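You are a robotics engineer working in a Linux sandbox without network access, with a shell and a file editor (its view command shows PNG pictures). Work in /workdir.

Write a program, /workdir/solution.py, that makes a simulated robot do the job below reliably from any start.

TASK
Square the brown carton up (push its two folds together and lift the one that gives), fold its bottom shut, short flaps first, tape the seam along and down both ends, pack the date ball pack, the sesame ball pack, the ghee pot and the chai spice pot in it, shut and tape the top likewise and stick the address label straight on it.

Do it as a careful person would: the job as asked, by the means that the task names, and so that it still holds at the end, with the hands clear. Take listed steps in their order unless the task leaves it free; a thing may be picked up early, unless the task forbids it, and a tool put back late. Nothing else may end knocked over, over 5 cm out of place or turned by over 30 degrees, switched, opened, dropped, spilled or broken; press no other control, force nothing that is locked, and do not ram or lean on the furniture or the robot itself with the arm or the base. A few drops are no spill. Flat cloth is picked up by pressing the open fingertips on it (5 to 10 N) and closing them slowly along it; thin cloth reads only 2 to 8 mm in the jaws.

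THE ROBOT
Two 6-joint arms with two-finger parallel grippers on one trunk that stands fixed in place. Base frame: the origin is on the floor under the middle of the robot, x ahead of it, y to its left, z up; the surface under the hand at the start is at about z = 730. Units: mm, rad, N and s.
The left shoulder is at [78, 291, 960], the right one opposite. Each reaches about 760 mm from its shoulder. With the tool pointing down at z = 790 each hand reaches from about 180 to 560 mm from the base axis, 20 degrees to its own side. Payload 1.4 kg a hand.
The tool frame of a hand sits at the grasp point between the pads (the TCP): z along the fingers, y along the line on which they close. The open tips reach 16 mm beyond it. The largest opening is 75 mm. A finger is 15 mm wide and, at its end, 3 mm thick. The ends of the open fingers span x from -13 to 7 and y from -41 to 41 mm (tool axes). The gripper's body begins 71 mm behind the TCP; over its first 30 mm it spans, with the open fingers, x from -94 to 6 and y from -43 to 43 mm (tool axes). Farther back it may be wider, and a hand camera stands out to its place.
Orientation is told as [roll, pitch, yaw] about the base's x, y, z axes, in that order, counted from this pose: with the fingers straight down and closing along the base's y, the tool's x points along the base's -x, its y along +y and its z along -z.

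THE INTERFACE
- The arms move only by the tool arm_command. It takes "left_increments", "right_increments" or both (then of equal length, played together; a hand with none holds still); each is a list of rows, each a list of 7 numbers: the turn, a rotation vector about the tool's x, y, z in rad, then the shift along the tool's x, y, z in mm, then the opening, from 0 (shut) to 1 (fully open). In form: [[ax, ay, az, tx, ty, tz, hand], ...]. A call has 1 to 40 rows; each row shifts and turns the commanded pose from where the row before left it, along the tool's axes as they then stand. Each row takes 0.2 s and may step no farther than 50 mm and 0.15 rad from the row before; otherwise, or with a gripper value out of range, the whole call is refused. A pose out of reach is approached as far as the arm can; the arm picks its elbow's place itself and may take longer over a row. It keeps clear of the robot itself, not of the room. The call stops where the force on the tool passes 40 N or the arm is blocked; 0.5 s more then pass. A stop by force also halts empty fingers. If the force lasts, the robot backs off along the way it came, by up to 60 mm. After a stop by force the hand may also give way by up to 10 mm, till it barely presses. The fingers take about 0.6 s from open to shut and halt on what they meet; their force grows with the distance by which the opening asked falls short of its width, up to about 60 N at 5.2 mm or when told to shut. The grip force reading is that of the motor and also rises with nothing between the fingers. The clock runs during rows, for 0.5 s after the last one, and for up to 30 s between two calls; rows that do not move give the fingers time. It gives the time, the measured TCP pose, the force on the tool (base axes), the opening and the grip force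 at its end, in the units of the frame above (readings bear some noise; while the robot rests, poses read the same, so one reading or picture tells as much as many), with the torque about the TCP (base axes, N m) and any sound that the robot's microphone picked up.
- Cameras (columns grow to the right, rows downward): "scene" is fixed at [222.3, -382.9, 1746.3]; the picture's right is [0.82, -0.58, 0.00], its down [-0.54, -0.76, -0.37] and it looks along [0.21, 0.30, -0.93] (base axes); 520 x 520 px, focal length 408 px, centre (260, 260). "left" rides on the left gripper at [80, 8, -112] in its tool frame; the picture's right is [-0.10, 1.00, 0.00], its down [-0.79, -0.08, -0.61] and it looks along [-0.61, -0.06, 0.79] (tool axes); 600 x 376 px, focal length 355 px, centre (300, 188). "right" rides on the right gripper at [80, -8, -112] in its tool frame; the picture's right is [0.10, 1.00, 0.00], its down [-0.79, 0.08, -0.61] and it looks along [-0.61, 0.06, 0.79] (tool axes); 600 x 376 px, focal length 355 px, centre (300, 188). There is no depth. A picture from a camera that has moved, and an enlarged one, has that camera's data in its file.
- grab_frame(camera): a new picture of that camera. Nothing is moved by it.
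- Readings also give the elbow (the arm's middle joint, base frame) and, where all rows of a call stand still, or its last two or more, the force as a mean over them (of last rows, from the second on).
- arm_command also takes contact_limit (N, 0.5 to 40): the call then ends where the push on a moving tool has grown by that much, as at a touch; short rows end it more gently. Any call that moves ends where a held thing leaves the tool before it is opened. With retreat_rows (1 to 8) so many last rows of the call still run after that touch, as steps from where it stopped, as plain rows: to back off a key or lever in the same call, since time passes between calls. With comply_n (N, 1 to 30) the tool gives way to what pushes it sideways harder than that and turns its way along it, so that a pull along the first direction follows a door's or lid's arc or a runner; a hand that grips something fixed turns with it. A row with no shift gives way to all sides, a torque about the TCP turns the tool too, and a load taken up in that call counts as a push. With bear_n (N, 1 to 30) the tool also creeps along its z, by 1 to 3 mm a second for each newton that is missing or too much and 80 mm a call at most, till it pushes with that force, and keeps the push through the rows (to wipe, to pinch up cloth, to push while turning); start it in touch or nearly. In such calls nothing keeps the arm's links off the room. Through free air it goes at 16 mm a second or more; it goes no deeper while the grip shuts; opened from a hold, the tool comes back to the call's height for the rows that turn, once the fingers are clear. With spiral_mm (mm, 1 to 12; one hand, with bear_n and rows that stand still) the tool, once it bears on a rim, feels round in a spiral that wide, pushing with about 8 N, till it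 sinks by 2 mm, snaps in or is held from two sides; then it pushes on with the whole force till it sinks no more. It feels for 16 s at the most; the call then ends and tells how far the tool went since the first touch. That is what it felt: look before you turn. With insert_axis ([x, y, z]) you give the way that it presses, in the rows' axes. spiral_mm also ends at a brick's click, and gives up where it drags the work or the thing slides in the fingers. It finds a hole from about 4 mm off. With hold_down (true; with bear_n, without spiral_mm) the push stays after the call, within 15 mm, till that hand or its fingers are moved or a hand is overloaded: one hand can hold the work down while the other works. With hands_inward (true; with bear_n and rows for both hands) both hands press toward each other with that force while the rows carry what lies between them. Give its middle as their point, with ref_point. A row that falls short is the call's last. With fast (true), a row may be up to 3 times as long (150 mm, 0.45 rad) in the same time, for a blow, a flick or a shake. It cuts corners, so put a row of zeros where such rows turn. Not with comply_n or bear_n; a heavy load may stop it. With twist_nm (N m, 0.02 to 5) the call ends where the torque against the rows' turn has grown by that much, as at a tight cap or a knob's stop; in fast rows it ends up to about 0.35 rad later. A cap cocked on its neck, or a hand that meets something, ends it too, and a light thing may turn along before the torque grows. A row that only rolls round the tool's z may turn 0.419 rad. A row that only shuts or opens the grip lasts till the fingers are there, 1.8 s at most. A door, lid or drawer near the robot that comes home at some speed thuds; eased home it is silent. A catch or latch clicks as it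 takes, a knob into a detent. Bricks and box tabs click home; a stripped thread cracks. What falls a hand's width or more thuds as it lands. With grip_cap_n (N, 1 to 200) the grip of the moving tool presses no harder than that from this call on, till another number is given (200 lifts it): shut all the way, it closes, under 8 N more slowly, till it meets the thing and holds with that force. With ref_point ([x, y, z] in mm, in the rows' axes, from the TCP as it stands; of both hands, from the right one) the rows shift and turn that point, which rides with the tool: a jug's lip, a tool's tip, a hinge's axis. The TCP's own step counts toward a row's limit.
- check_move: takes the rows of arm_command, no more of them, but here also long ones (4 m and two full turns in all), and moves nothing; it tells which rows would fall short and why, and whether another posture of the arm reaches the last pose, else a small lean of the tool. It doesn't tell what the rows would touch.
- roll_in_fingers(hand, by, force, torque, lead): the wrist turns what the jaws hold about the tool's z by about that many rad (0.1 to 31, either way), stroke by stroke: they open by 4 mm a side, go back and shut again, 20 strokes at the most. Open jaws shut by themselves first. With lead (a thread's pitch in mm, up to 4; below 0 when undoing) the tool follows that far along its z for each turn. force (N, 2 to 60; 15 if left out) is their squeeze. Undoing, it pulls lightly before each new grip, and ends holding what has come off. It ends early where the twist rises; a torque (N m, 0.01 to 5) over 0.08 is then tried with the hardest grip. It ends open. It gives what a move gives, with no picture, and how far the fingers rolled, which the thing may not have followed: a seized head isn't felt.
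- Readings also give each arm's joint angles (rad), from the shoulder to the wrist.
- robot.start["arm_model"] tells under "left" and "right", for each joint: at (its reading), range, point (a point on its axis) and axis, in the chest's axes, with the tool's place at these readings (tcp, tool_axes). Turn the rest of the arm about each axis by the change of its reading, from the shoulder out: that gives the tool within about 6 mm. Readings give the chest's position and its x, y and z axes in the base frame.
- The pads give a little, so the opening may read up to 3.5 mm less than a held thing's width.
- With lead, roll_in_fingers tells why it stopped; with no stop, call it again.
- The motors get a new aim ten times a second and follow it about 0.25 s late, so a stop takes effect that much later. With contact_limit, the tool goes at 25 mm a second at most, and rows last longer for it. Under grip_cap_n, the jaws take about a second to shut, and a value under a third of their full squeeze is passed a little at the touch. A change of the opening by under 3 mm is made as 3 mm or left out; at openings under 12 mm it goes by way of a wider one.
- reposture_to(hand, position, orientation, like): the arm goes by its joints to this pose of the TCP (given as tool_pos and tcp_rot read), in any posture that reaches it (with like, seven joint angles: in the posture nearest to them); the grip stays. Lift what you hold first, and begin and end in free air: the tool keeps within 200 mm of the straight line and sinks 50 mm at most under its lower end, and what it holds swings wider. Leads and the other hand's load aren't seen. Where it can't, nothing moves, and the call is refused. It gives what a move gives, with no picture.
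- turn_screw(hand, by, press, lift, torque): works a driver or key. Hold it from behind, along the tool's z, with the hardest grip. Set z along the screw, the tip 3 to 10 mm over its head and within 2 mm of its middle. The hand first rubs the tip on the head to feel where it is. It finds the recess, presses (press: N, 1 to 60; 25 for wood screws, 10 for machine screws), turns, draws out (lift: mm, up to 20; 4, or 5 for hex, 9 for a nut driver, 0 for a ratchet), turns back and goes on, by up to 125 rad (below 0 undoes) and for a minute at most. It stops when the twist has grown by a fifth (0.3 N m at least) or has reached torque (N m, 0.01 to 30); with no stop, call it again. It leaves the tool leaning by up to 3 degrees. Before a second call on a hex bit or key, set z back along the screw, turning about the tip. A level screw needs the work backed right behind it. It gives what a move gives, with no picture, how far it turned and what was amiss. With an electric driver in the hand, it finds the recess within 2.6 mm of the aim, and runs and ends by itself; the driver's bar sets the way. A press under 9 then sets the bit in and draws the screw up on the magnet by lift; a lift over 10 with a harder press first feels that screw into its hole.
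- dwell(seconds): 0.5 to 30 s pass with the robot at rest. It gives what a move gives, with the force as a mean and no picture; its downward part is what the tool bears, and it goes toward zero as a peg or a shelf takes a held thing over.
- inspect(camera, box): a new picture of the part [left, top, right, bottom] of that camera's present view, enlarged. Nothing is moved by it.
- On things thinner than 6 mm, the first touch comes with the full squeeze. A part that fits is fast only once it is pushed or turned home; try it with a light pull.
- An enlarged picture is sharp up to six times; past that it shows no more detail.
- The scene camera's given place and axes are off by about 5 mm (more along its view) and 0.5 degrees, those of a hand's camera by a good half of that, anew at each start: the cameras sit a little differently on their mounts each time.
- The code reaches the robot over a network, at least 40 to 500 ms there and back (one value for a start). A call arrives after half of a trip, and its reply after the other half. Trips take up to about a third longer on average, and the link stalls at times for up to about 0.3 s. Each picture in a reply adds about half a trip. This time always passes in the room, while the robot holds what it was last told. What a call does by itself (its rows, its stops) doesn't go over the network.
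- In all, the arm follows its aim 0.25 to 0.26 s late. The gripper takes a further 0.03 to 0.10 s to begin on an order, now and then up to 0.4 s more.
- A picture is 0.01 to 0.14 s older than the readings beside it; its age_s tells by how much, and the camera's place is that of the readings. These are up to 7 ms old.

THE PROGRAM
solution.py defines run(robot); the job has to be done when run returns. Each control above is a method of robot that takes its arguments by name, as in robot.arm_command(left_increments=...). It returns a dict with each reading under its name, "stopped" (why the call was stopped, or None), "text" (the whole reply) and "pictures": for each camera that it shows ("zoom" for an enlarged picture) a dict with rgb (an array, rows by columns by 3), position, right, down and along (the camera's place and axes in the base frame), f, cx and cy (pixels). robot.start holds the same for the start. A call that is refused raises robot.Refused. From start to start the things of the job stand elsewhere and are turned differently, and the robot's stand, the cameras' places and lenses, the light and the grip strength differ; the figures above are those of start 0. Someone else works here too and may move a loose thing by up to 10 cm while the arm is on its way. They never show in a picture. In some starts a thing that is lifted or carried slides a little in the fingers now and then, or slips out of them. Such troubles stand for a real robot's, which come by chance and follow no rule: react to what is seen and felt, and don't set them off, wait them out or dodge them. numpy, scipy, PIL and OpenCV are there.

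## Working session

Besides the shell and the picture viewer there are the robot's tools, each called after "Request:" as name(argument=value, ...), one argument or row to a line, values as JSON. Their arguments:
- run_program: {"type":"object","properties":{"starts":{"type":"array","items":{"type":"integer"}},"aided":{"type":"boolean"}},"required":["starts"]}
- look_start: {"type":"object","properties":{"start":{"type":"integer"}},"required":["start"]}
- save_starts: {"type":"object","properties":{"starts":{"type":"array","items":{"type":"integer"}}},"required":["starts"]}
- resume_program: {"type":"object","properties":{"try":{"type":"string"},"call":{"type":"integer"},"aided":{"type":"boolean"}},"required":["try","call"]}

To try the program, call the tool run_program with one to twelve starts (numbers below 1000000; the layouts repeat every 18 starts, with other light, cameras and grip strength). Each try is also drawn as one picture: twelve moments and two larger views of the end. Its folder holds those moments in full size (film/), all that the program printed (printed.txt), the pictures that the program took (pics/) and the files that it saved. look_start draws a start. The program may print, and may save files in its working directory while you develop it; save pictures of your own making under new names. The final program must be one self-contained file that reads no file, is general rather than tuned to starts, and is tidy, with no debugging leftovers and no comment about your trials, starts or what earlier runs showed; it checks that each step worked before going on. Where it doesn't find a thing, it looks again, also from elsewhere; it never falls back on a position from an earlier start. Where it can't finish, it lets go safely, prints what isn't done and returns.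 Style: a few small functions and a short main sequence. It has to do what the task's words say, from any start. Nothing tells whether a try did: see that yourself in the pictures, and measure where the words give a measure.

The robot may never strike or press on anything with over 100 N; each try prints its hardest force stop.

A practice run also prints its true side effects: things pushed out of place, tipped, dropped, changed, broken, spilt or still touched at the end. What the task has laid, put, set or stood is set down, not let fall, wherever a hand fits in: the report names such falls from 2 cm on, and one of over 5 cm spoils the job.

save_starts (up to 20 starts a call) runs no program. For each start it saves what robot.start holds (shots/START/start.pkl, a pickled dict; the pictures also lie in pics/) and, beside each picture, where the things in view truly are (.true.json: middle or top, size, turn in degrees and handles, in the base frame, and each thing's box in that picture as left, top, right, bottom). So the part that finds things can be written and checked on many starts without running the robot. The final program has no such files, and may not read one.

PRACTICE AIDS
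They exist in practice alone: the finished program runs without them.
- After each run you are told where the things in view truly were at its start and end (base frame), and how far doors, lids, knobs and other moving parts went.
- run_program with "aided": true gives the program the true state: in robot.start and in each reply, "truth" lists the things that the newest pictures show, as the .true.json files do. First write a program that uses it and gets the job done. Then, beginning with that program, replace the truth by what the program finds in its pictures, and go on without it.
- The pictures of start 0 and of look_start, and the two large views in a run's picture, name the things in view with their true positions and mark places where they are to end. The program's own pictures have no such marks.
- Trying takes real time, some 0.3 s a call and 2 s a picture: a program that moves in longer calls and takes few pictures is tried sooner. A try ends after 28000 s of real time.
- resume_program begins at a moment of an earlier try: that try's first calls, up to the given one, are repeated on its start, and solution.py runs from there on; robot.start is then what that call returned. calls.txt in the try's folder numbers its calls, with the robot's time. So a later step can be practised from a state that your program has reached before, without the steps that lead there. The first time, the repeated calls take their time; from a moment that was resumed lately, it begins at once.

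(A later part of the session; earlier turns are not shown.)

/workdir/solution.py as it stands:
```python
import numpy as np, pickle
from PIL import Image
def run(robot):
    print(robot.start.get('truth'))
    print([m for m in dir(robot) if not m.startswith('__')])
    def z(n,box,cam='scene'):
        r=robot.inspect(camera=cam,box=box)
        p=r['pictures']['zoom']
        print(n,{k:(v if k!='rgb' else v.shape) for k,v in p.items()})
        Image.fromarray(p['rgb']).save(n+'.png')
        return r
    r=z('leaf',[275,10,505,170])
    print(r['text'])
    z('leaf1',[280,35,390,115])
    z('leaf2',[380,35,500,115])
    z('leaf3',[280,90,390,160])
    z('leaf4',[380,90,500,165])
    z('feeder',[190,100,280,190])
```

View /workdir/v/a.png

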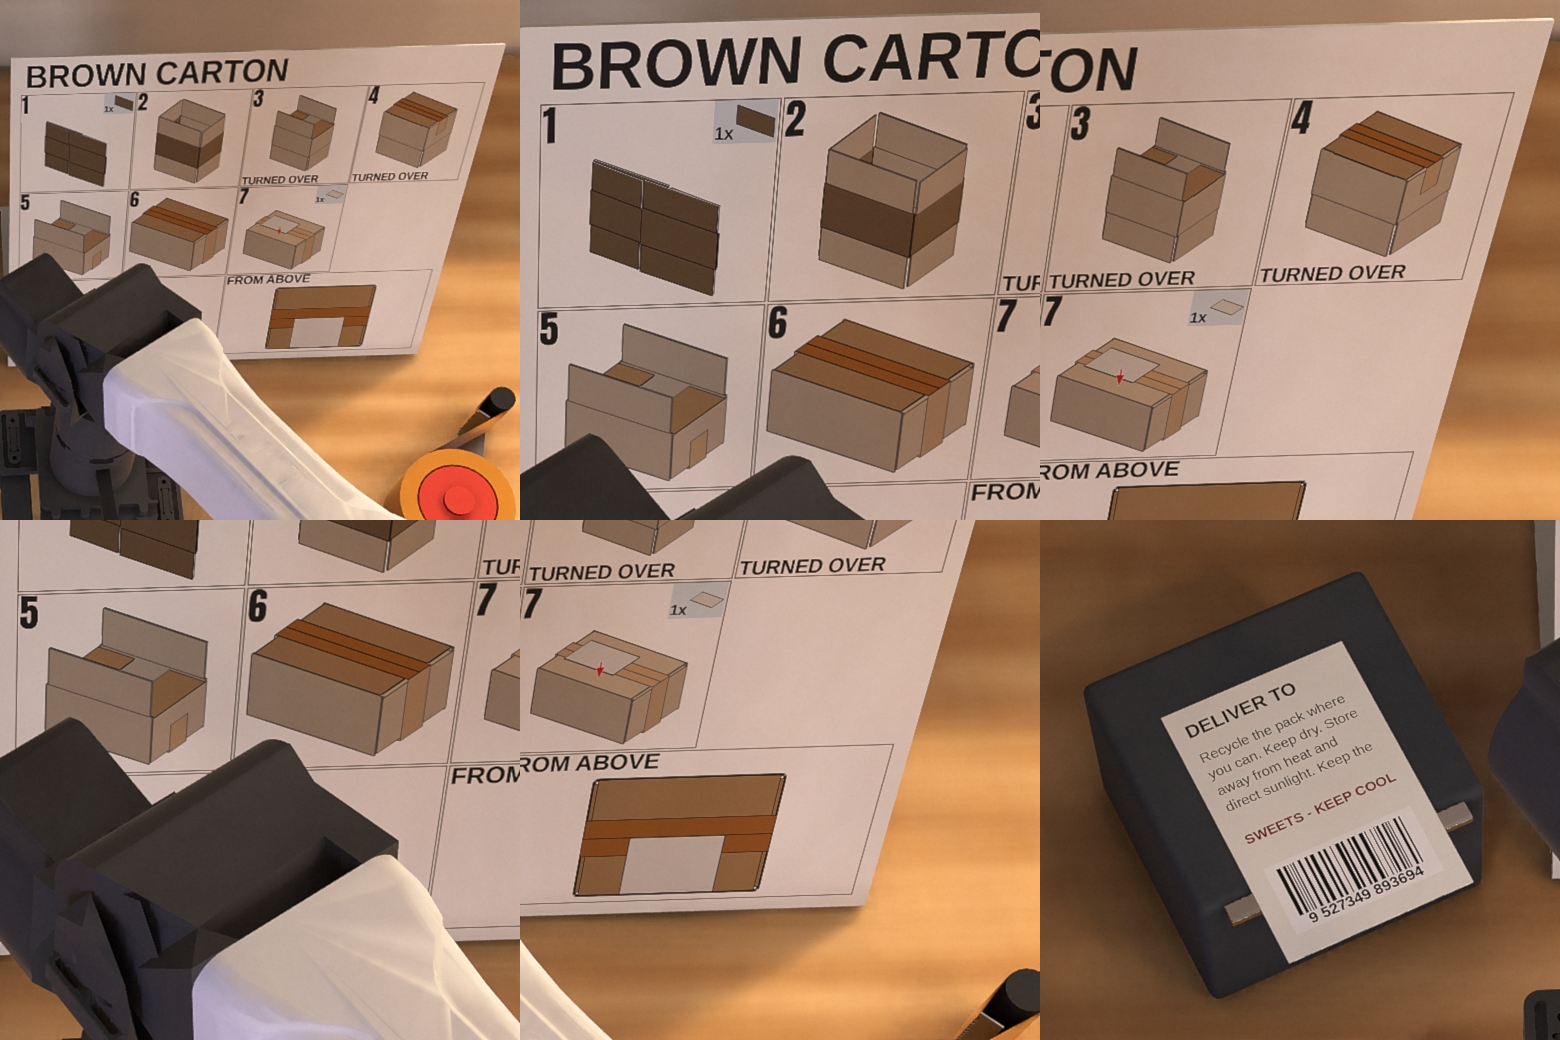

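View /workdir/runs/002_start8/film.png

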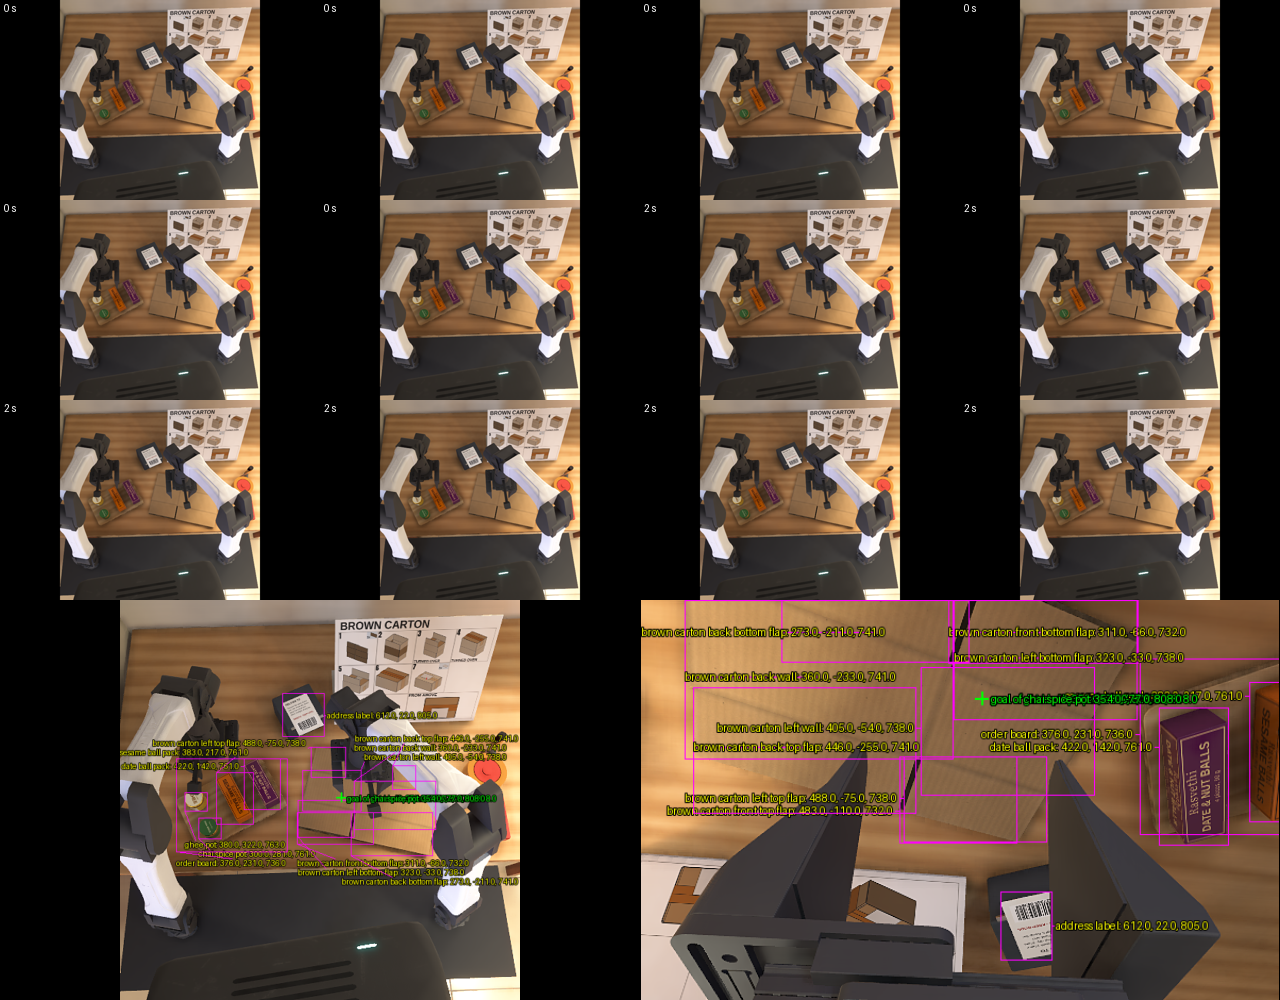

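```bash
cd /workdir; cat > lib0.py <<'E'
import numpy as np, pickle, time, cv2
from PIL import Image
from scipy.spatial.transform import Rotation as Rot
np.set_printoptions(precision=1, suppress=True, linewidth=160)
R0 = np.diag([-1., 1., -1.])
def rpy2R(r): return Rot.from_euler('xyz', r).as_matrix() @ R0
def R2rpy(R): return Rot.from_matrix(R @ R0).as_euler('xyz')
def deg(r, p, y): return rpy2R(np.radians([r, p, y]))
def rv(v): return Rot.from_rotvec(v).as_matrix()
def logR(R): return Rot.from_matrix(R).as_rotvec()
def save(p, n): Image.fromarray(p['rgb']).save(n + '.png'); pickle.dump({k: v for k, v in p.items() if k != 'rgb'}, open(n + '.pkl', 'wb'))
def pose(r, h): return np.array(r[h + '_tool_pos'], float), rpy2R(r[h + '_tcp_rot'])
def rows_to(p, R, p1, R1, g, step=30, astep=0.12):
    w = logR(R.T @ R1); n = int(max(1, np.ceil(np.linalg.norm(p1 - p) / step), np.ceil(np.linalg.norm(w) / astep)))
    rows = []
    for i in range(n):
        Ri = R @ rv(w * i / n)
        rows.append([*(w / n), *(Ri.T @ (p1 - p) / n), g])
    return [[float(x) for x in r] for r in rows]
E
cat > exp.py <<'E'
def run(robot):
    r = robot.start
    cmd = {h: pose(r, h) for h in ('left', 'right')}
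    def go(h, p, R, g=1):
        p = np.array(p, float)
        t = time.time()
        r = robot.arm_command(**{h + '_increments': rows_to(*cmd[h], p, R, g)})
        cmd[h] = (p, R)
        q, Q = pose(r, h)
        print('go', p, 'err', q - p, np.degrees(logR(Q @ R.T)), 'F', r[h + '_force'], r['stopped'], list(r['pictures']), r['clock'], round(time.time() - t, 1))
        return r
    r = go('right', [420, -505, 900], deg(0, 0, 0)); print(r['text'])
    k = 0
    for p, o in [([450, -505, 880], (0, 25, 0)), ([560, -505, 860], (0, 25, 0)), ([520, -480, 860], (0, 0, -70)), ([560, -490, 840], (0,0,-100)), ([520, -540, 850], (0, 0, 60))]:
        r = go('right', p, deg(*o))
        save(robot.grab_frame(camera='right')['pictures']['right'], f'g{k}'); k += 1
    r = go('right', [300, -250, 1000], deg(0, 0, 0))
    for i in range(3): r = go('right', [300, -250, 1000], deg(0, 0, 0))
    pc = robot.start['pictures']['scene']
    d = np.array([440, -505, 759]) - pc['position']
    u, v = pc['cx'] + pc['f'] * (d @ pc['right']) / (d @ pc['along']), pc['cy'] + pc['f'] * (d @ pc['down']) / (d @ pc['along'])
    save(robot.inspect(camera='scene', box=[int(u - 55), int(v - 55), min(520,int(u + 55)), int(v + 55)])['pictures']['zoom'], 'g5')
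E
cat lib0.py exp.py > solution.py
cat > mont.py <<'E'
import sys
from PIL import Image, ImageDraw
import os
def mont(fs, out='v/a.png', cols=3, w=520):
    ims=[Image.open(f).convert('RGB') for f in fs]
    ims=[i.resize((w,int(i.height*w/i.width)),Image.LANCZOS) for i in ims]
    rows=[ims[i:i+cols] for i in range(0,len(ims),cols)]
    W=Image.new('RGB',(w*min(cols,len(ims)),sum(max(i.height for i in r) for r in rows)))
    y=0;k=0
    for r in rows:
        for j,i in enumerate(r):
            W.paste(i,(j*w,y)); ImageDraw.Draw(W).text((j*w+3,y+2),os.path.basename(fs[k])[:-4],fill=(255,255,0)); k+=1
        y+=max(i.height for i in r)
    W.save(out)
if __name__=='__main__':
    mont(sys.argv[3:],cols=int(sys.argv[1]),w=int(sys.argv[2]))
E
```

```text
(no output)
```

Request:
run_program(
  starts=[10],
)

```text
start 10: the program ran to its end; ended at 20 s after 16 calls; force stops 0; side effects: none; picture: runs/003_start10/film.png
truly, at the start (base frame, mm): date ball pack middle [609.0, 225.0, 761.0], turned -105.0 degrees; brown carton inside top [385.0, -95.0, 808.0], turned -90.0 degrees; sesame ball pack middle [527.0, 247.0, 761.0], turned -105.0 degrees; ghee pot middle [447.0, 316.0, 763.0], turned -105.0 degrees; chai spice pot middle [424.0, 229.0, 761.0], turned -105.0 degrees; address label middle [644.0, 30.0, 805.0], turned -90.0 degrees; red tape gun middle [440.0, -505.0, 759.0], turned 0.0 degrees; brown carton right bottom flap middle [345.0, -280.0, 734.0], turned to -0.0 degrees (shut 90.0, open 0.0); brown carton right wall middle [430.0, -280.0, 734.0], turned to 2.0 degrees (shut 90.0, open 0.0); brown carton back bottom flap middle [341.0, -245.0, 741.0], turned to 0.0 degrees (shut 90.0, open 0.0); brown carton back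 wall middle [430.0, -245.0, 741.0], turned to 178.0 degrees (shut 90.0, open 0.0); brown carton back top flap middle [519.0, -245.0, 741.0], turned to 0.0 degrees (shut 90.0, open 0.0); brown carton front bottom flap middle [341.0, -95.0, 732.0], turned to 0.0 degrees (shut 90.0, open 0.0); order board middle [513.0, 251.0, 736.0], turned -105.0 degrees
truly, at the end (base frame, mm): date ball pack middle [609.0, 225.0, 761.0], turned -105.0 degrees; brown carton inside top [385.0, -95.0, 808.0], turned -90.0 degrees; sesame ball pack middle [527.0, 247.0, 761.0], turned -105.0 degrees; ghee pot middle [447.0, 316.0, 763.0], turned -105.0 degrees; chai spice pot middle [424.0, 229.0, 761.0], turned -105.0 degrees; address label middle [644.0, 30.0, 805.0], turned -90.0 degrees; brown carton right bottom flap middle [345.0, -280.0, 734.0], turned to -0.0 degrees (shut 90.0, open 0.0); brown carton back bottom flap middle [341.0, -245.0, 741.0], turned to 0.0 degrees (shut 90.0, open 0.0); brown carton back wall middle [430.0, -245.0, 741.0], turned to 178.0 degrees (shut 90.0, open 0.0); brown carton front bottom flap middle [341.0, -95.0, 732.0], turned to 0.0 degrees (shut 90.0, open 0.0); brown carton left bottom flap middle [345.0, -60.0, 738.0], turned to 0.0 degrees (shut 90.0, open 0.0); red tape gun middle [440.0, -505.0, 759.0], turned 0.0 degrees; brown carton back top flap middle [519.0, -245.0, 741.0], turned to 0.0 degrees (shut 90.0, open 0.0); brown carton left wall middle [430.0, -60.0, 738.0], turned to 2.0 degrees (shut 90.0, open 0.0); brown carton front top flap middle [519.0, -95.0, 732.0], turned to 0.0 degrees (shut 90.0, open 0.0); order board middle [513.0, 251.0, 736.0], turned -105.0 degrees
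truly, parts that move: brown carton right bottom flap turns from 90 (shut) to 0 (open) degrees: -0 at the start, -0 to -0 on the way, -0 at the end; brown carton right wall turns from 90 (shut) to 0 (open) degrees: 2 at the start, 2 to 2 on the way, 2 at the end; brown carton back bottom flap turns from 90 (shut) to 0 (open) degrees: 0 at the start, 0 to 0 on the way, 0 at the end; brown carton back wall turns from 90 (shut) to 0 (open) degrees: 178 at the start, 178 to 178 on the way, 178 at the end; brown carton back top flap turns from 90 (shut) to 0 (open) degrees: 0 at the start, 0 to 0 on the way, 0 at the end; brown carton front bottom flap turns from 90 (shut) to 0 (open) degrees: 0 at the start, 0 to 0 on the way, 0 at the end; brown carton right top flap turns from 90 (shut) to 0 (open) degrees: -0 at the start, -0 to -0 on the way, -0 at the end; brown carton front top flap turns from 90 (shut) to 0 (open) degrees: 0 at the start, 0 to 0 on the way, 0 at the end
go [ 420. -505.  900.] err [ 1.4 -2.2  2.4] [-0.7 -0.7 -0. ] F [-8.6, 4.8, -1.6] None [] 1.2 0.5
clock: 1.2
left_tool_pos: [233.2, 493.0, 987.9]
left_tcp_rot: [0.023, 0.007, 0.003]
left_force: [0.4, -0.6, -0.5]
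left_moment: [-0.01, -0.01, 0.01]
left_opening: 74.9
left_gripper_force: 0.0
left_joint angles: [-0.714, 0.061, 0.0, 1.731, 1.339, 1.593, -0.71]
left_elbow: [87.0, 324.0, 1222.9]
right_tool_pos: [421.4, -507.2, 902.4]
right_tcp_rot: [-0.012, -0.012, 0.0]
right_force: [-8.6, 4.8, -1.6]
right_moment: [-0.02, 0.02, 0.02]
right_opening: 74.9
right_gripper_force: 0.1
right_joint angles: [-0.471, 0.747, 0.0, 1.107, 1.271, 1.576, -0.469]
right_elbow: [238.0, -389.9, 1154.0]
right joints allow a turn about the tool's z of: [2.618, -1.571]
chest position: [0.0, -0.0, 960.0]
chest axes: [[1.0, 0.0, 0.0], [0.0, 1.0, 0.0], [0.0, 0.0, 1.0]]
go [ 450. -505.  880.] err [-20.2  -0.4  15.4] [  0.  -17.7   0. ] F [4.1, -3.5, 0.8] None [] 2.3 0.4
go [ 560. -505.  860.] err [-128.1   -0.1   35.2] [ -0.1 -17.7   0. ] F [-3.3, 1.8, -0.3] None [] 3.3 0.5
go [ 520. -480.  860.] err [-127.9    1.    18.9] [  0.2 -16.5   0.1] F [2.9, -2.2, 1.2] None [] 6.4 1.2
go [ 560. -490.  840.] err [-122.6   -1.3   34.7] [ -0.3 -17.3   0.2] F [-7.1, 5.0, -1.1] None [] 8.3 0.7
go [ 520. -540.  850.] err [-123.1    2.4   18.6] [  0.1 -16.7   0. ] F [2.8, -1.6, 0.0] None [] 13.9 2.6
go [ 300. -250. 1000.] err [-98.1 -67.8 -69.3] [ -2.  -17.6  14.1] F [1.7, -1.8, 0.2] None [] 17.0 1.5
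go [ 300. -250. 1000.] err [-98.1 -67.6 -69.4] [ -1.9 -17.6  14.2] F [0.7, -0.4, 0.4] None [] 17.8 0.4
go [ 300. -250. 1000.] err [-98.1 -67.6 -69.4] [ -1.9 -17.6  14.2] F [0.9, -0.8, 0.3] None [] 18.6 0.4
go [ 300. -250. 1000.] err [-98.2 -67.6 -69.5] [ -1.9 -17.6  14.2] F [1.5, -1.3, 0.2] None [] 19.4 0.4
```

```bash
cd /workdir; python3 mont.py 3 520 runs/003_start10/g?.png; cat runs/003_start10/calls.txt | cut -c1-200 | head -20
```

```text
1 1.2 s arm_command
2 2.3 s arm_command
3 2.4 s grab_frame
4 3.3 s arm_command
5 3.4 s grab_frame
6 6.4 s arm_command
7 6.5 s grab_frame
8 8.3 s arm_command
9 8.3 s grab_frame
10 13.9 s arm_command
11 14.0 s grab_frame
12 17.0 s arm_command
13 17.8 s arm_command
14 18.6 s arm_command
15 19.4 s arm_command
16 19.5 s inspect
```

View /workdir/v/a.png

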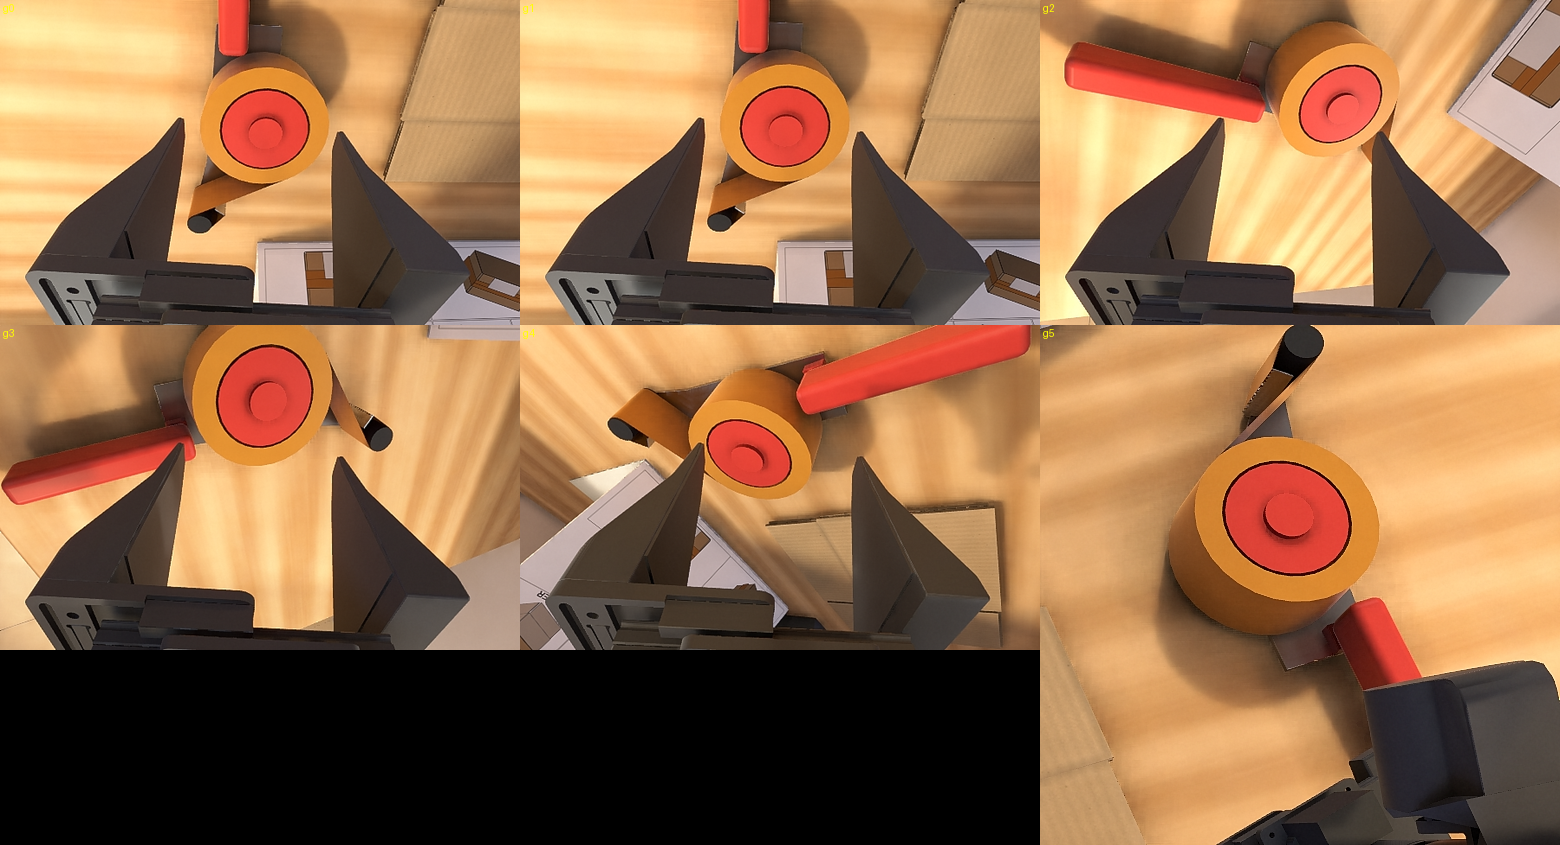

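```bash
cd /workdir; cat > kin.py <<'E'
import numpy as np, pickle
from scipy.spatial.transform import Rotation as Rot
np.set_printoptions(precision=2, suppress=True, linewidth=160)
def rv(v): return Rot.from_rotvec(v).as_matrix()
def fkall(m,q):
    R=np.eye(3);t=np.zeros(3);P=[];A=[]
    for i in range(7):
        a=np.array(m['axis'][i]);p=np.array(m['point'][i])
        P.append(R@p+t);A.append(R@a)
        if i==2: continue
        Ri=rv(a/np.linalg.norm(a)*(q[i]-m['at'][i]))
        t=t+R@(p-Ri@p);R=R@Ri
    return np.array(P),np.array(A),R@np.array(m['tcp'])+t,R@np.array(m['tool_axes']).T
for s in (0,5,10):
  S=pickle.load(open(f'shots/{s}/start.pkl','rb'))
  for h in ('left','right'):
    m=S['arm_model'][h]
    P,A,p,R=fkall(m,[0,0,0,np.pi/2,0,np.pi/2,0])
    if s==0: print(h);print(np.c_[P,A]);print(R)
    print(p, P[5], A[0], A[6])
E
python3 kin.py
```

```text
left
[[ 60.   300.   -40.9    0.     0.    -1.  ]
 [ 79.95 299.99   0.    -0.     1.     0.  ]
 [ 79.95 299.99   0.     0.     0.     0.  ]
 [ 80.   299.93 264.04  -0.     1.     0.  ]
 [324.98 299.99 324.02  -0.     1.     0.  ]
 [399.   300.02 363.49  -0.    -0.     1.  ]
 [434.28 299.95 324.02  -1.    -0.    -0.  ]]
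[[ 0. -0.  1.]
 [-0.  1.  0.]
 [-1. -0.  0.]]
[565.26 299.97 280.05] [399.   300.02 363.49] [ 0.  0. -1.] [-1. -0. -0.]
right
[[  60.   -300.    -40.9     0.      0.      1.  ]
 [  80.03 -299.95    0.      0.      1.      0.  ]
 [  80.03 -299.95    0.      0.      0.      0.  ]
 [  80.01 -299.96  263.97    0.      1.     -0.  ]
 [ 324.99 -299.98  323.95    0.      1.      0.  ]
 [ 398.98 -299.99  363.47    0.     -0.     -1.  ]
 [ 434.29 -299.97  323.94    1.     -0.     -0.  ]]
[[-0.  0.  1.]
 [ 0.  1. -0.]
 [-1.  0. -0.]]
[ 565.28 -299.94  279.98] [ 398.98 -299.99  363.47] [0. 0. 1.] [ 1. -0. -0.]
[565.27 299.97 280.04] [398.94 300.02 363.54] [ 0.  0. -1.] [-1.  0.  0.]
[ 565.26 -299.91  280.01] [ 398.89 -299.99  363.5 ] [0. 0. 1.] [1. 0. 0.]
[565.25 300.02 279.98] [398.98 300.02 363.49] [ 0.  0. -1.] [-1. -0. -0.]
[ 565.28 -299.99  279.9 ] [ 399.02 -300.02  363.39] [0. 0. 1.] [ 1. -0. -0.]
```

```bash
cd /workdir; cat >> lib0.py <<'E'
SIDE = {'left': 1., 'right': -1.}
QLO = np.array([-2.583, -1.535, 0.035, -1.535, 0.035, -2.059]); QHI = np.array([3.019, 2.059, 3.054, 1.535, 3.106, 2.059])
FORE = np.hypot(245, 60); FANG = np.arctan2(60, 245)
def ik(h, p, R):
    s = SIDE[h]
    W = np.asarray(p, float) - 166.3 * R[:, 2] - 44 * R[:, 0] - [60, 300 * s, 960]
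    psi = np.arctan2(W[1], W[0]); er = np.array([np.cos(psi), np.sin(psi), 0]); et = np.array([-er[1], er[0], 0])
    z = R[:, 2]; th = np.arctan2(-z[2], z @ er); lat = np.arcsin(np.clip(z @ et, -1, 1))
    r, hh = W @ er - 20 - 74 * np.cos(th), W[2] + 74 * np.sin(th)
    D = np.hypot(r, hh); c = (264 ** 2 + D * D - FORE ** 2) / (2 * 264 * D)
    if abs(c) > 1: return None
    q1 = np.arctan2(r, hh) - np.arccos(c)
    fa = np.arctan2(-(hh - 264 * np.cos(q1)), r - 264 * np.sin(q1)) + FANG
    x0 = -np.sin(th) * er - np.cos(th) * np.array([0, 0, 1.])
    roll = np.arctan2(np.cross(x0, R[:, 0]) @ z, x0 @ R[:, 0])
    return np.array([-s * psi, q1, fa - q1 + np.pi / 2, th - fa, np.pi / 2 + s * lat, -s * roll])
def margin(h, p, R):
    q = ik(h, p, R)
    return -9. if q is None else float(min((q - QLO).min(), (QHI - q).min()))
def project(pc, P):
    d = np.asarray(P, float) - pc['position']; w = d @ pc['along']
    return np.stack([pc['cx'] + pc['f'] * (d @ pc['right']) / w, pc['cy'] + pc['f'] * (d @ pc['down']) / w], -1)
class Bot:
    def __init__(s, robot):
        s.robot = robot; s.r = robot.start; s.n = 0
        s.cmd = {h: pose(s.r, h) for h in SIDE}; s.g = {h: 1. if s.r[h + '_opening'] > 72 else 0. for h in SIDE}
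    def pose(s, h): return pose(s.r, h)
    def path(s, L=None, Rr=None, step=30, astep=0.12, v=True, **kw):
        """lists of (p,R,g) waypoints, played together"""
        W = {h: w for h, w in (('left', L), ('right', Rr)) if w}
        rows = {h: [] for h in W}; cur = dict(s.cmd)
        for i in range(len(next(iter(W.values())))):
            n = 1; T = {}
            for h in W:
                w = W[h][i]; p = cur[h][0] if w[0] is None else np.array(w[0], float); R = cur[h][1] if w[1] is None else w[1]
                if len(w) > 2: s.g[h] = w[2]
                T[h] = p, R
                if margin(h, p, R) < 0: print('UNREACH', h, p, ik(h, p, R))
                n = max(n, np.ceil(np.linalg.norm(p - cur[h][0]) / step), np.ceil(np.linalg.norm(logR(cur[h][1].T @ R)) / astep))
            for h in W:
                (p, R), (p1, R1) = cur[h], T[h]; w = logR(R.T @ R1)
                for k in range(int(n)): rows[h].append([float(x) for x in (*(w / n), *((R @ rv(w * k / n)).T @ (p1 - p) / n), s.g[h])])
                cur[h] = T[h]
        N = len(next(iter(rows.values())))
        for a in range(0, N, 40):
            s.r = s.robot.arm_command(**{h + '_increments': rows[h][a:a + 40] for h in W}, **kw); s.n += 1
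            if s.r['stopped']: break
        for h in W:
            q, Q = s.pose(h)
            if v: print(s.n, h[0], q, 'e', q - cur[h][0], np.degrees(logR(Q @ cur[h][1].T)), 'F', s.r[h + '_force'], 'o', s.r[h + '_opening'], s.r['stopped'] or '')
            s.cmd[h] = (q, Q) if s.r['stopped'] else cur[h]
        return s.r
    def go(s, h, p=None, R=None, g=None, **kw):
        w = [(p, R, s.g[h] if g is None else g)]
        return s.path(w if h == 'left' else None, w if h == 'right' else None, **kw)
    def jump(s, h, p, R):
        s.r = s.robot.reposture_to(hand=h, position=[float(x) for x in p], orientation=[float(x) for x in R2rpy(R)]); s.n += 1
        s.cmd[h] = np.array(p, float), R
        q, Q = s.pose(h); print(s.n, 'jump', h[0], q, 'e', q - p, np.degrees(logR(Q @ R.T)), s.r['stopped'] or '')
    def zoom(s, P, size, name=None, cam='scene', pc=None):
        pc = pc or s.robot.start.get('pictures', {}).get(cam) or s.sc
        u, v = project(pc, P); k = size / 2 * pc['f'] / ((np.array(P) - pc['position']) @ pc['along'])
        H, Wd = pc['rgb'].shape[:2]
        r = s.robot.inspect(camera=cam, box=[int(max(0, u - k)), int(max(0, v - k)), int(min(Wd, u + k)), int(min(H, v + k))]); s.n += 1
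        s.truth = r.get('truth')
        if name: save(r['pictures']['zoom'], name)
        return r['pictures']['zoom']
    def snap(s, cam, name=None):
        r = s.robot.grab_frame(camera=cam); s.n += 1; s.truth = r.get('truth')
        if cam == 'scene': s.sc = r['pictures'][cam]
        if name: save(r['pictures'][cam], name)
        return r['pictures'][cam]
E
python3 - <<'E'
exec(open('/workdir/lib0.py').read())
np.set_printoptions(precision=3)
print(ik('right',[421.4, -507.2, 902.4],rpy2R([-0.012, -0.012, 0.0])), [-0.471, 0.747, 0.0, 1.107, 1.271, 1.576, -0.469])
print(ik('left',[233.2, 493.0, 987.9],rpy2R([0.023, 0.007, 0.003])), [-0.714, 0.061, 0.0, 1.731, 1.339, 1.593, -0.71])
for z in (740,800,850,900,950,1000,1050):
    print(z,[ (pt,[x for x in range(100,900,10) if margin('right',[x,-300,z],deg(0,pt,0))>0.02][::len([x for x in range(100,900,10) if margin('right',[x,-300,z],deg(0,pt,0))>0.02])-1 or 1]) for pt in (10,0,-30,-60,-90)])
E
cat > exp.py <<'E'
def run(robot):
    b = Bot(robot)
    b.jump('right', [250, -150, 1000], deg(0, 0, 0))
    print(b.r['text'])
    b.zoom([440, -505, 759], 340, 'g0')
    b.zoom([550, -530, 759], 170, 'g1')
    r = robot.check_move(right_increments=[[0,0,0,-600,0,0,1]]); print(r['text'])
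    k = 2
    for p, o in [([560, -560, 850], (0, 0, 0)), ([590, -560, 830], (0, -15, -60)), ([590, -560, 830], (0, -15, 50)), ([620,-590,830],(0,-25,-90))]:
        if margin('right', p, deg(*o)) < 0: print('no', p); continue
        b.go('right', np.add(p,[0,0,60]), deg(*o), v=False); b.go('right', p, deg(*o))
        pc = b.snap('right')
        b.zoom([560, -545, 759], 150, f'g{k}', 'right', pc); k += 1
E
cat lib0.py exp.py > solution.py
```

```text
[-0.471  0.747  1.106  1.273  1.576 -0.471] [-0.471, 0.747, 0.0, 1.107, 1.271, 1.576, -0.469]
[-0.714  0.061  1.733  1.338  1.593 -0.711] [-0.714, 0.061, 0.0, 1.731, 1.339, 1.593, -0.71]
740 [(10, [100, 510]), (0, [130, 550]), (-30, [260, 670]), (-60, [400, 770]), (-90, [650, 800])]
800 [(10, [100, 500]), (0, [100, 540]), (-30, [220, 670]), (-60, [360, 780]), (-90, [630, 820])]
850 [(10, [100, 480]), (0, [100, 530]), (-30, [130, 660]), (-60, [350, 780]), (-90, [600, 830])]
900 [(10, [100, 450]), (0, [100, 510]), (-30, [110, 640]), (-60, [250, 770]), (-90, [540, 830])]
950 [(10, [100, 390]), (0, [100, 470]), (-30, [110, 620]), (-60, [220, 760]), (-90, [410, 830])]
1000 [(10, []), (0, [170, 400]), (-30, [120, 600]), (-60, [190, 740]), (-90, [360, 820])]
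1050 [(10, []), (0, []), (-30, [150, 560]), (-60, [190, 710]), (-90, [280, 810])]
```

Request:
run_program(
  starts=[10],
)

```text
start 10: the program ran to its end; ended at 2 s after 4 calls; force stops 0; side effects: none; picture: runs/004_start10/film.png
truly, at the start (base frame, mm): date ball pack middle [609.0, 225.0, 761.0], turned -105.0 degrees; brown carton inside top [385.0, -95.0, 808.0], turned -90.0 degrees; sesame ball pack middle [527.0, 247.0, 761.0], turned -105.0 degrees; ghee pot middle [447.0, 316.0, 763.0], turned -105.0 degrees; chai spice pot middle [424.0, 229.0, 761.0], turned -105.0 degrees; address label middle [644.0, 30.0, 805.0], turned -90.0 degrees; red tape gun middle [440.0, -505.0, 759.0], turned 0.0 degrees; brown carton right bottom flap middle [345.0, -280.0, 734.0], turned to -0.0 degrees (shut 90.0, open 0.0); brown carton right wall middle [430.0, -280.0, 734.0], turned to 2.0 degrees (shut 90.0, open 0.0); brown carton back bottom flap middle [341.0, -245.0, 741.0], turned to 0.0 degrees (shut 90.0, open 0.0); brown carton back wall middle [430.0, -245.0, 741.0], turned to 178.0 degrees (shut 90.0, open 0.0); brown carton back top flap middle [519.0, -245.0, 741.0], turned to 0.0 degrees (shut 90.0, open 0.0); brown carton front bottom flap middle [341.0, -95.0, 732.0], turned to 0.0 degrees (shut 90.0, open 0.0); order board middle [513.0, 251.0, 736.0], turned -105.0 degrees
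truly, at the end (base frame, mm): date ball pack middle [609.0, 225.0, 761.0], turned -105.0 degrees; brown carton inside top [385.0, -95.0, 808.0], turned -90.0 degrees; sesame ball pack middle [527.0, 247.0, 761.0], turned -105.0 degrees; ghee pot middle [447.0, 316.0, 763.0], turned -105.0 degrees; chai spice pot middle [424.0, 229.0, 761.0], turned -105.0 degrees; address label middle [644.0, 30.0, 805.0], turned -90.0 degrees; brown carton front bottom flap middle [341.0, -95.0, 732.0], turned to 0.0 degrees (shut 90.0, open 0.0); brown carton left bottom flap middle [345.0, -60.0, 738.0], turned to 0.0 degrees (shut 90.0, open 0.0); brown carton back bottom flap middle [341.0, -245.0, 741.0], turned to 0.0 degrees (shut 90.0, open 0.0); brown carton left wall middle [430.0, -60.0, 738.0], turned to 2.0 degrees (shut 90.0, open 0.0); brown carton back wall middle [430.0, -245.0, 741.0], turned to 178.0 degrees (shut 90.0, open 0.0); brown carton left top flap middle [515.0, -60.0, 738.0], turned to 0.0 degrees (shut 90.0, open 0.0); brown carton front top flap middle [519.0, -95.0, 732.0], turned to 0.0 degrees (shut 90.0, open 0.0); brown carton back top flap middle [519.0, -245.0, 741.0], turned to 0.0 degrees (shut 90.0, open 0.0); order board middle [513.0, 251.0, 736.0], turned -105.0 degrees
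truly, parts that move: brown carton right bottom flap turns from 90 (shut) to 0 (open) degrees: -0 at the start, -0 to -0 on the way, -0 at the end; brown carton right wall turns from 90 (shut) to 0 (open) degrees: 2 at the start, 2 to 2 on the way, 2 at the end; brown carton back bottom flap turns from 90 (shut) to 0 (open) degrees: 0 at the start, 0 to 0 on the way, 0 at the end; brown carton back wall turns from 90 (shut) to 0 (open) degrees: 178 at the start, 178 to 178 on the way, 178 at the end; brown carton back top flap turns from 90 (shut) to 0 (open) degrees: 0 at the start, 0 to 0 on the way, 0 at the end; brown carton front bottom flap turns from 90 (shut) to 0 (open) degrees: 0 at the start, 0 to 0 on the way, 0 at the end; brown carton left bottom flap turns from 90 (shut) to 0 (open) degrees: 0 at the start, 0 to 0 on the way, 0 at the end; brown carton left wall turns from 90 (shut) to 0 (open) degrees: 2 at the start, 2 to 2 on the way, 2 at the end
1 jump r [ 252.4 -147.2  999.2] e [ 2.4  2.8 -0.8] [ 0.6 -0.1 -0.1] 
clock: 1.5
left_tool_pos: [233.1, 493.2, 987.9]
left_tcp_rot: [0.023, 0.007, 0.003]
left_force: [0.5, -0.6, -0.5]
left_moment: [-0.01, -0.01, 0.01]
left_opening: 74.9
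left_gripper_force: 0.0
left_joint angles: [-0.716, 0.061, 0.0, 1.731, 1.339, 1.593, -0.71]
left_elbow: [87.0, 324.0, 1222.9]
right_tool_pos: [252.4, -147.2, 999.2]
right_tcp_rot: [0.01, -0.002, -0.002]
right_force: [3.1, 1.5, 1.2]
right_moment: [0.1, 0.0, 0.05]
right_opening: 74.9
right_gripper_force: 0.1
right_joint angles: [0.569, 0.03, 0.0, 1.719, 1.384, 1.564, 0.571]
right_elbow: [83.0, -284.9, 1224.0]
chest position: [0.0, -0.0, 960.0]
chest axes: [[1.0, 0.0, 0.0], [0.0, 1.0, 0.0], [0.0, 0.0, 1.0]]
right hand would fall short: row 1 (row 1: joint 4 at its end (1 is at the shoulder); short by 461.0 mm and 0.0 rad; no clear posture reaches the last pose from here)
no [560, -560, 850]
no [590, -560, 830]
no [590, -560, 830]
no [620, -590, 830]
```

```bash
cd /workdir; python3 mont.py 2 780 runs/004_start10/g?.png
```

```text
(no output)
```

View /workdir/v/a.png

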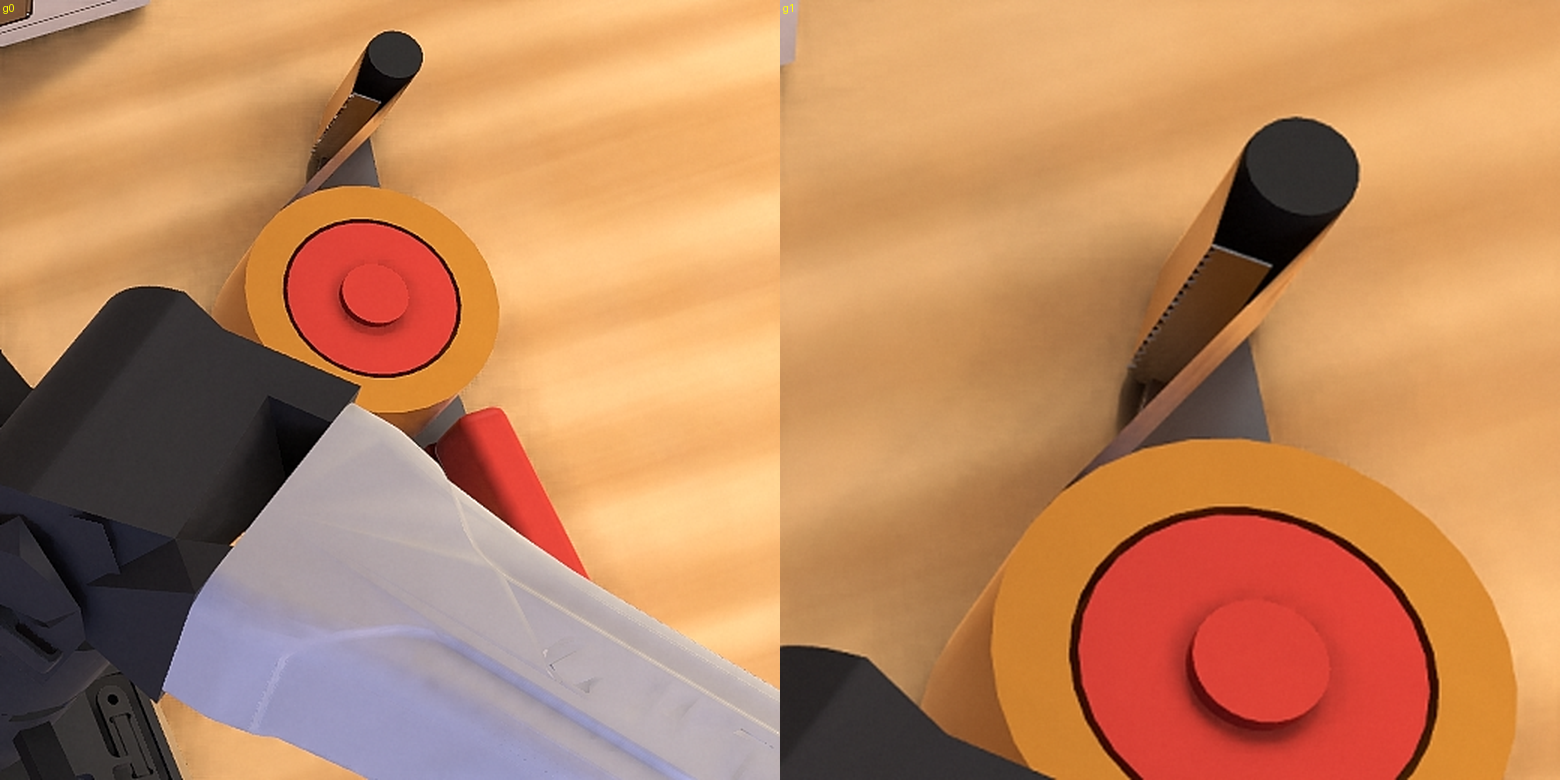

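```bash
cd /workdir; cat > rect.py <<'E'
import numpy as np, pickle, cv2, json, os
from PIL import Image
def load(n):
    if os.path.exists(n+'.pkl'): p=pickle.load(open(n+'.pkl','rb'))
    else: p=json.load(open(n+'.json'))
    p={k:(np.array(v) if isinstance(v,list) else v) for k,v in p.items()}
    p['rgb']=np.array(Image.open(n+'.png').convert('RGB')); return p
def project(pc, P):
    d = np.asarray(P, float) - pc['position']; w = d @ pc['along']
    return np.stack([pc['cx'] + pc['f'] * (d @ pc['right']) / w, pc['cy'] + pc['f'] * (d @ pc['down']) / w], -1)
def rect(p,z,x0,x1,y0,y1,s=3,grid=20):
    xs=np.arange(x0,x1,1/s); ys=np.arange(y1,y0,-1/s)
    X,Y=np.meshgrid(xs,ys); uv=project(p,np.stack([X,Y,np.full_like(X,z)],-1)).astype(np.float32)-0.5
    im=cv2.remap(p['rgb'],uv[...,0],uv[...,1],cv2.INTER_CUBIC)
    if grid:
        o=im.copy()
        for x in range(int(np.ceil(x0/grid))*grid,int(x1),grid):
            u=int((x-x0)*s); cv2.line(o,(u,0),(u,len(ys)),(0,255,255),1); cv2.putText(im,str(x),(u+1,10),0,0.35,(0,0,255))
        for y in range(int(np.ceil(y0/grid))*grid,int(y1),grid):
            v=int((y1-y)*s); cv2.line(o,(0,v),(len(xs),v),(0,255,255),1); cv2.putText(im,str(y),(1,v-1),0,0.35,(0,0,255))
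        im=cv2.addWeighted(im,0.7,o,0.3,0)
    return im
E
python3 - <<'E'
from rect import *
a=rect(load('runs/004_start10/g0'),786,270,620,-590,-420)
b=rect(load('runs/003_start10/g5'),786,270,620,-590,-420)
c=rect(load('runs/003_start10/g3'),786,270,620,-590,-420)
Image.fromarray(np.vstack([a,c])).save('v/a.png')
E
```

```text
(no output)
```

View /workdir/v/a.png

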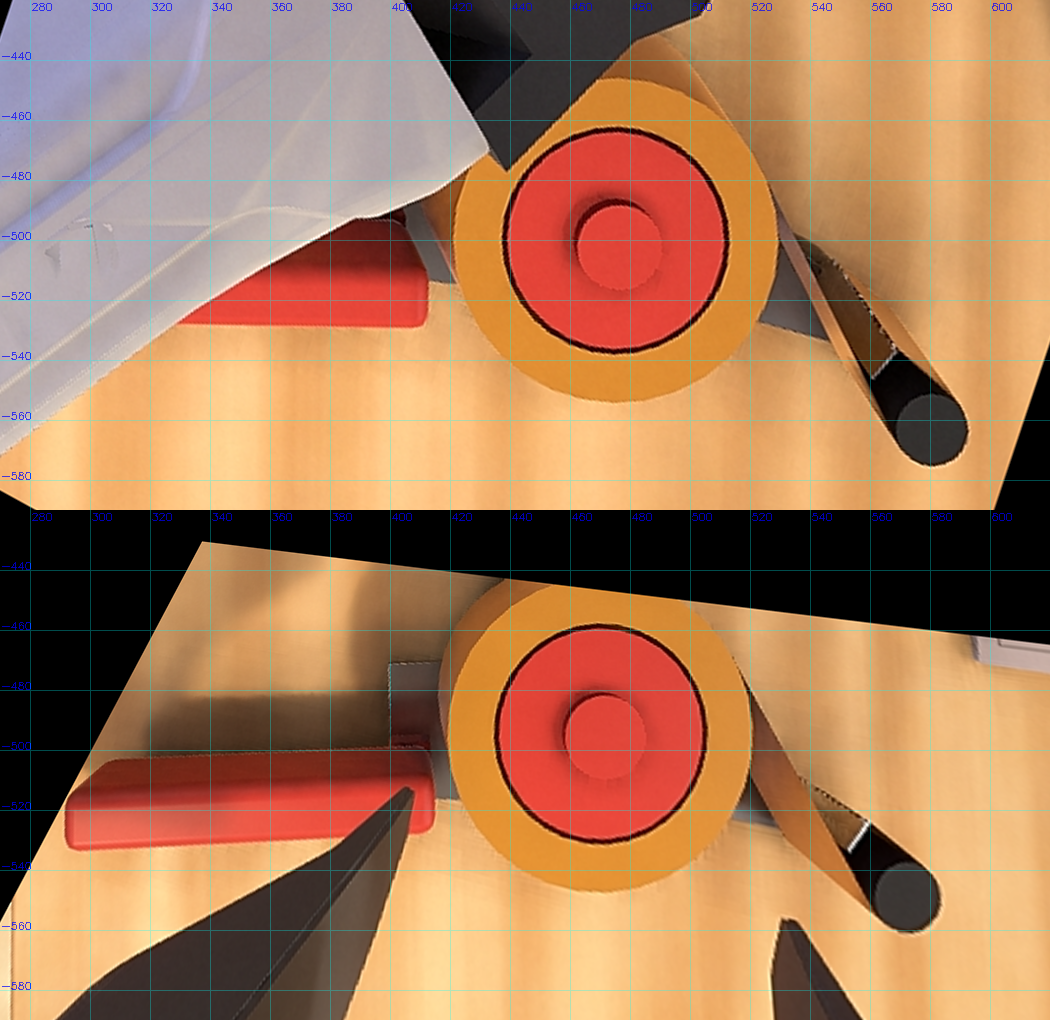

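```bash
cd /workdir; cat > exp.py <<'E'
def run(robot):
    b = Bot(robot)
    b.go('right', [392, -517, 850], deg(0, 0, 0), 0.8)
    b.go('right', [392, -517, 770])
    b.snap('right', 'g0')
    b.go('right', [392, -517, 751], step=5)
    b.go('right', g=0); b.go('right', g=0)
    print(b.r['right_gripper_force'])
    b.go('right', [392, -517, 900], step=20)
    print(b.r['right_moment'])
    b.go('right', [330, -200, 900], deg(0, 0, 40))
    b.zoom([440, -130, 900], 330, 'g1')
    b.go('right', [400, -150, 950], deg(0, 0, 40))
    b.go('right', [400, -100, 950], rv([np.radians(70), 0, 0]) @ deg(0, 0, 0))
    print(b.r['right_moment'], b.r['right_joint angles'])
    b.zoom([480, -100, 950], 330, 'g2')
    b.go('left', [480, 170, 960], rv([-np.radians(60), 0, 0]) @ deg(0, 0, -90))
    pc = b.snap('left', 'g3')
    p, R = b.pose('right')
    P = p + R @ [-185, -30, -8]
    b.zoom(P, 130, 'g4', 'left', pc)
    b.zoom(P, 130, 'g5')
E
cat lib0.py exp.py > solution.py
```

```text
(no output)
```

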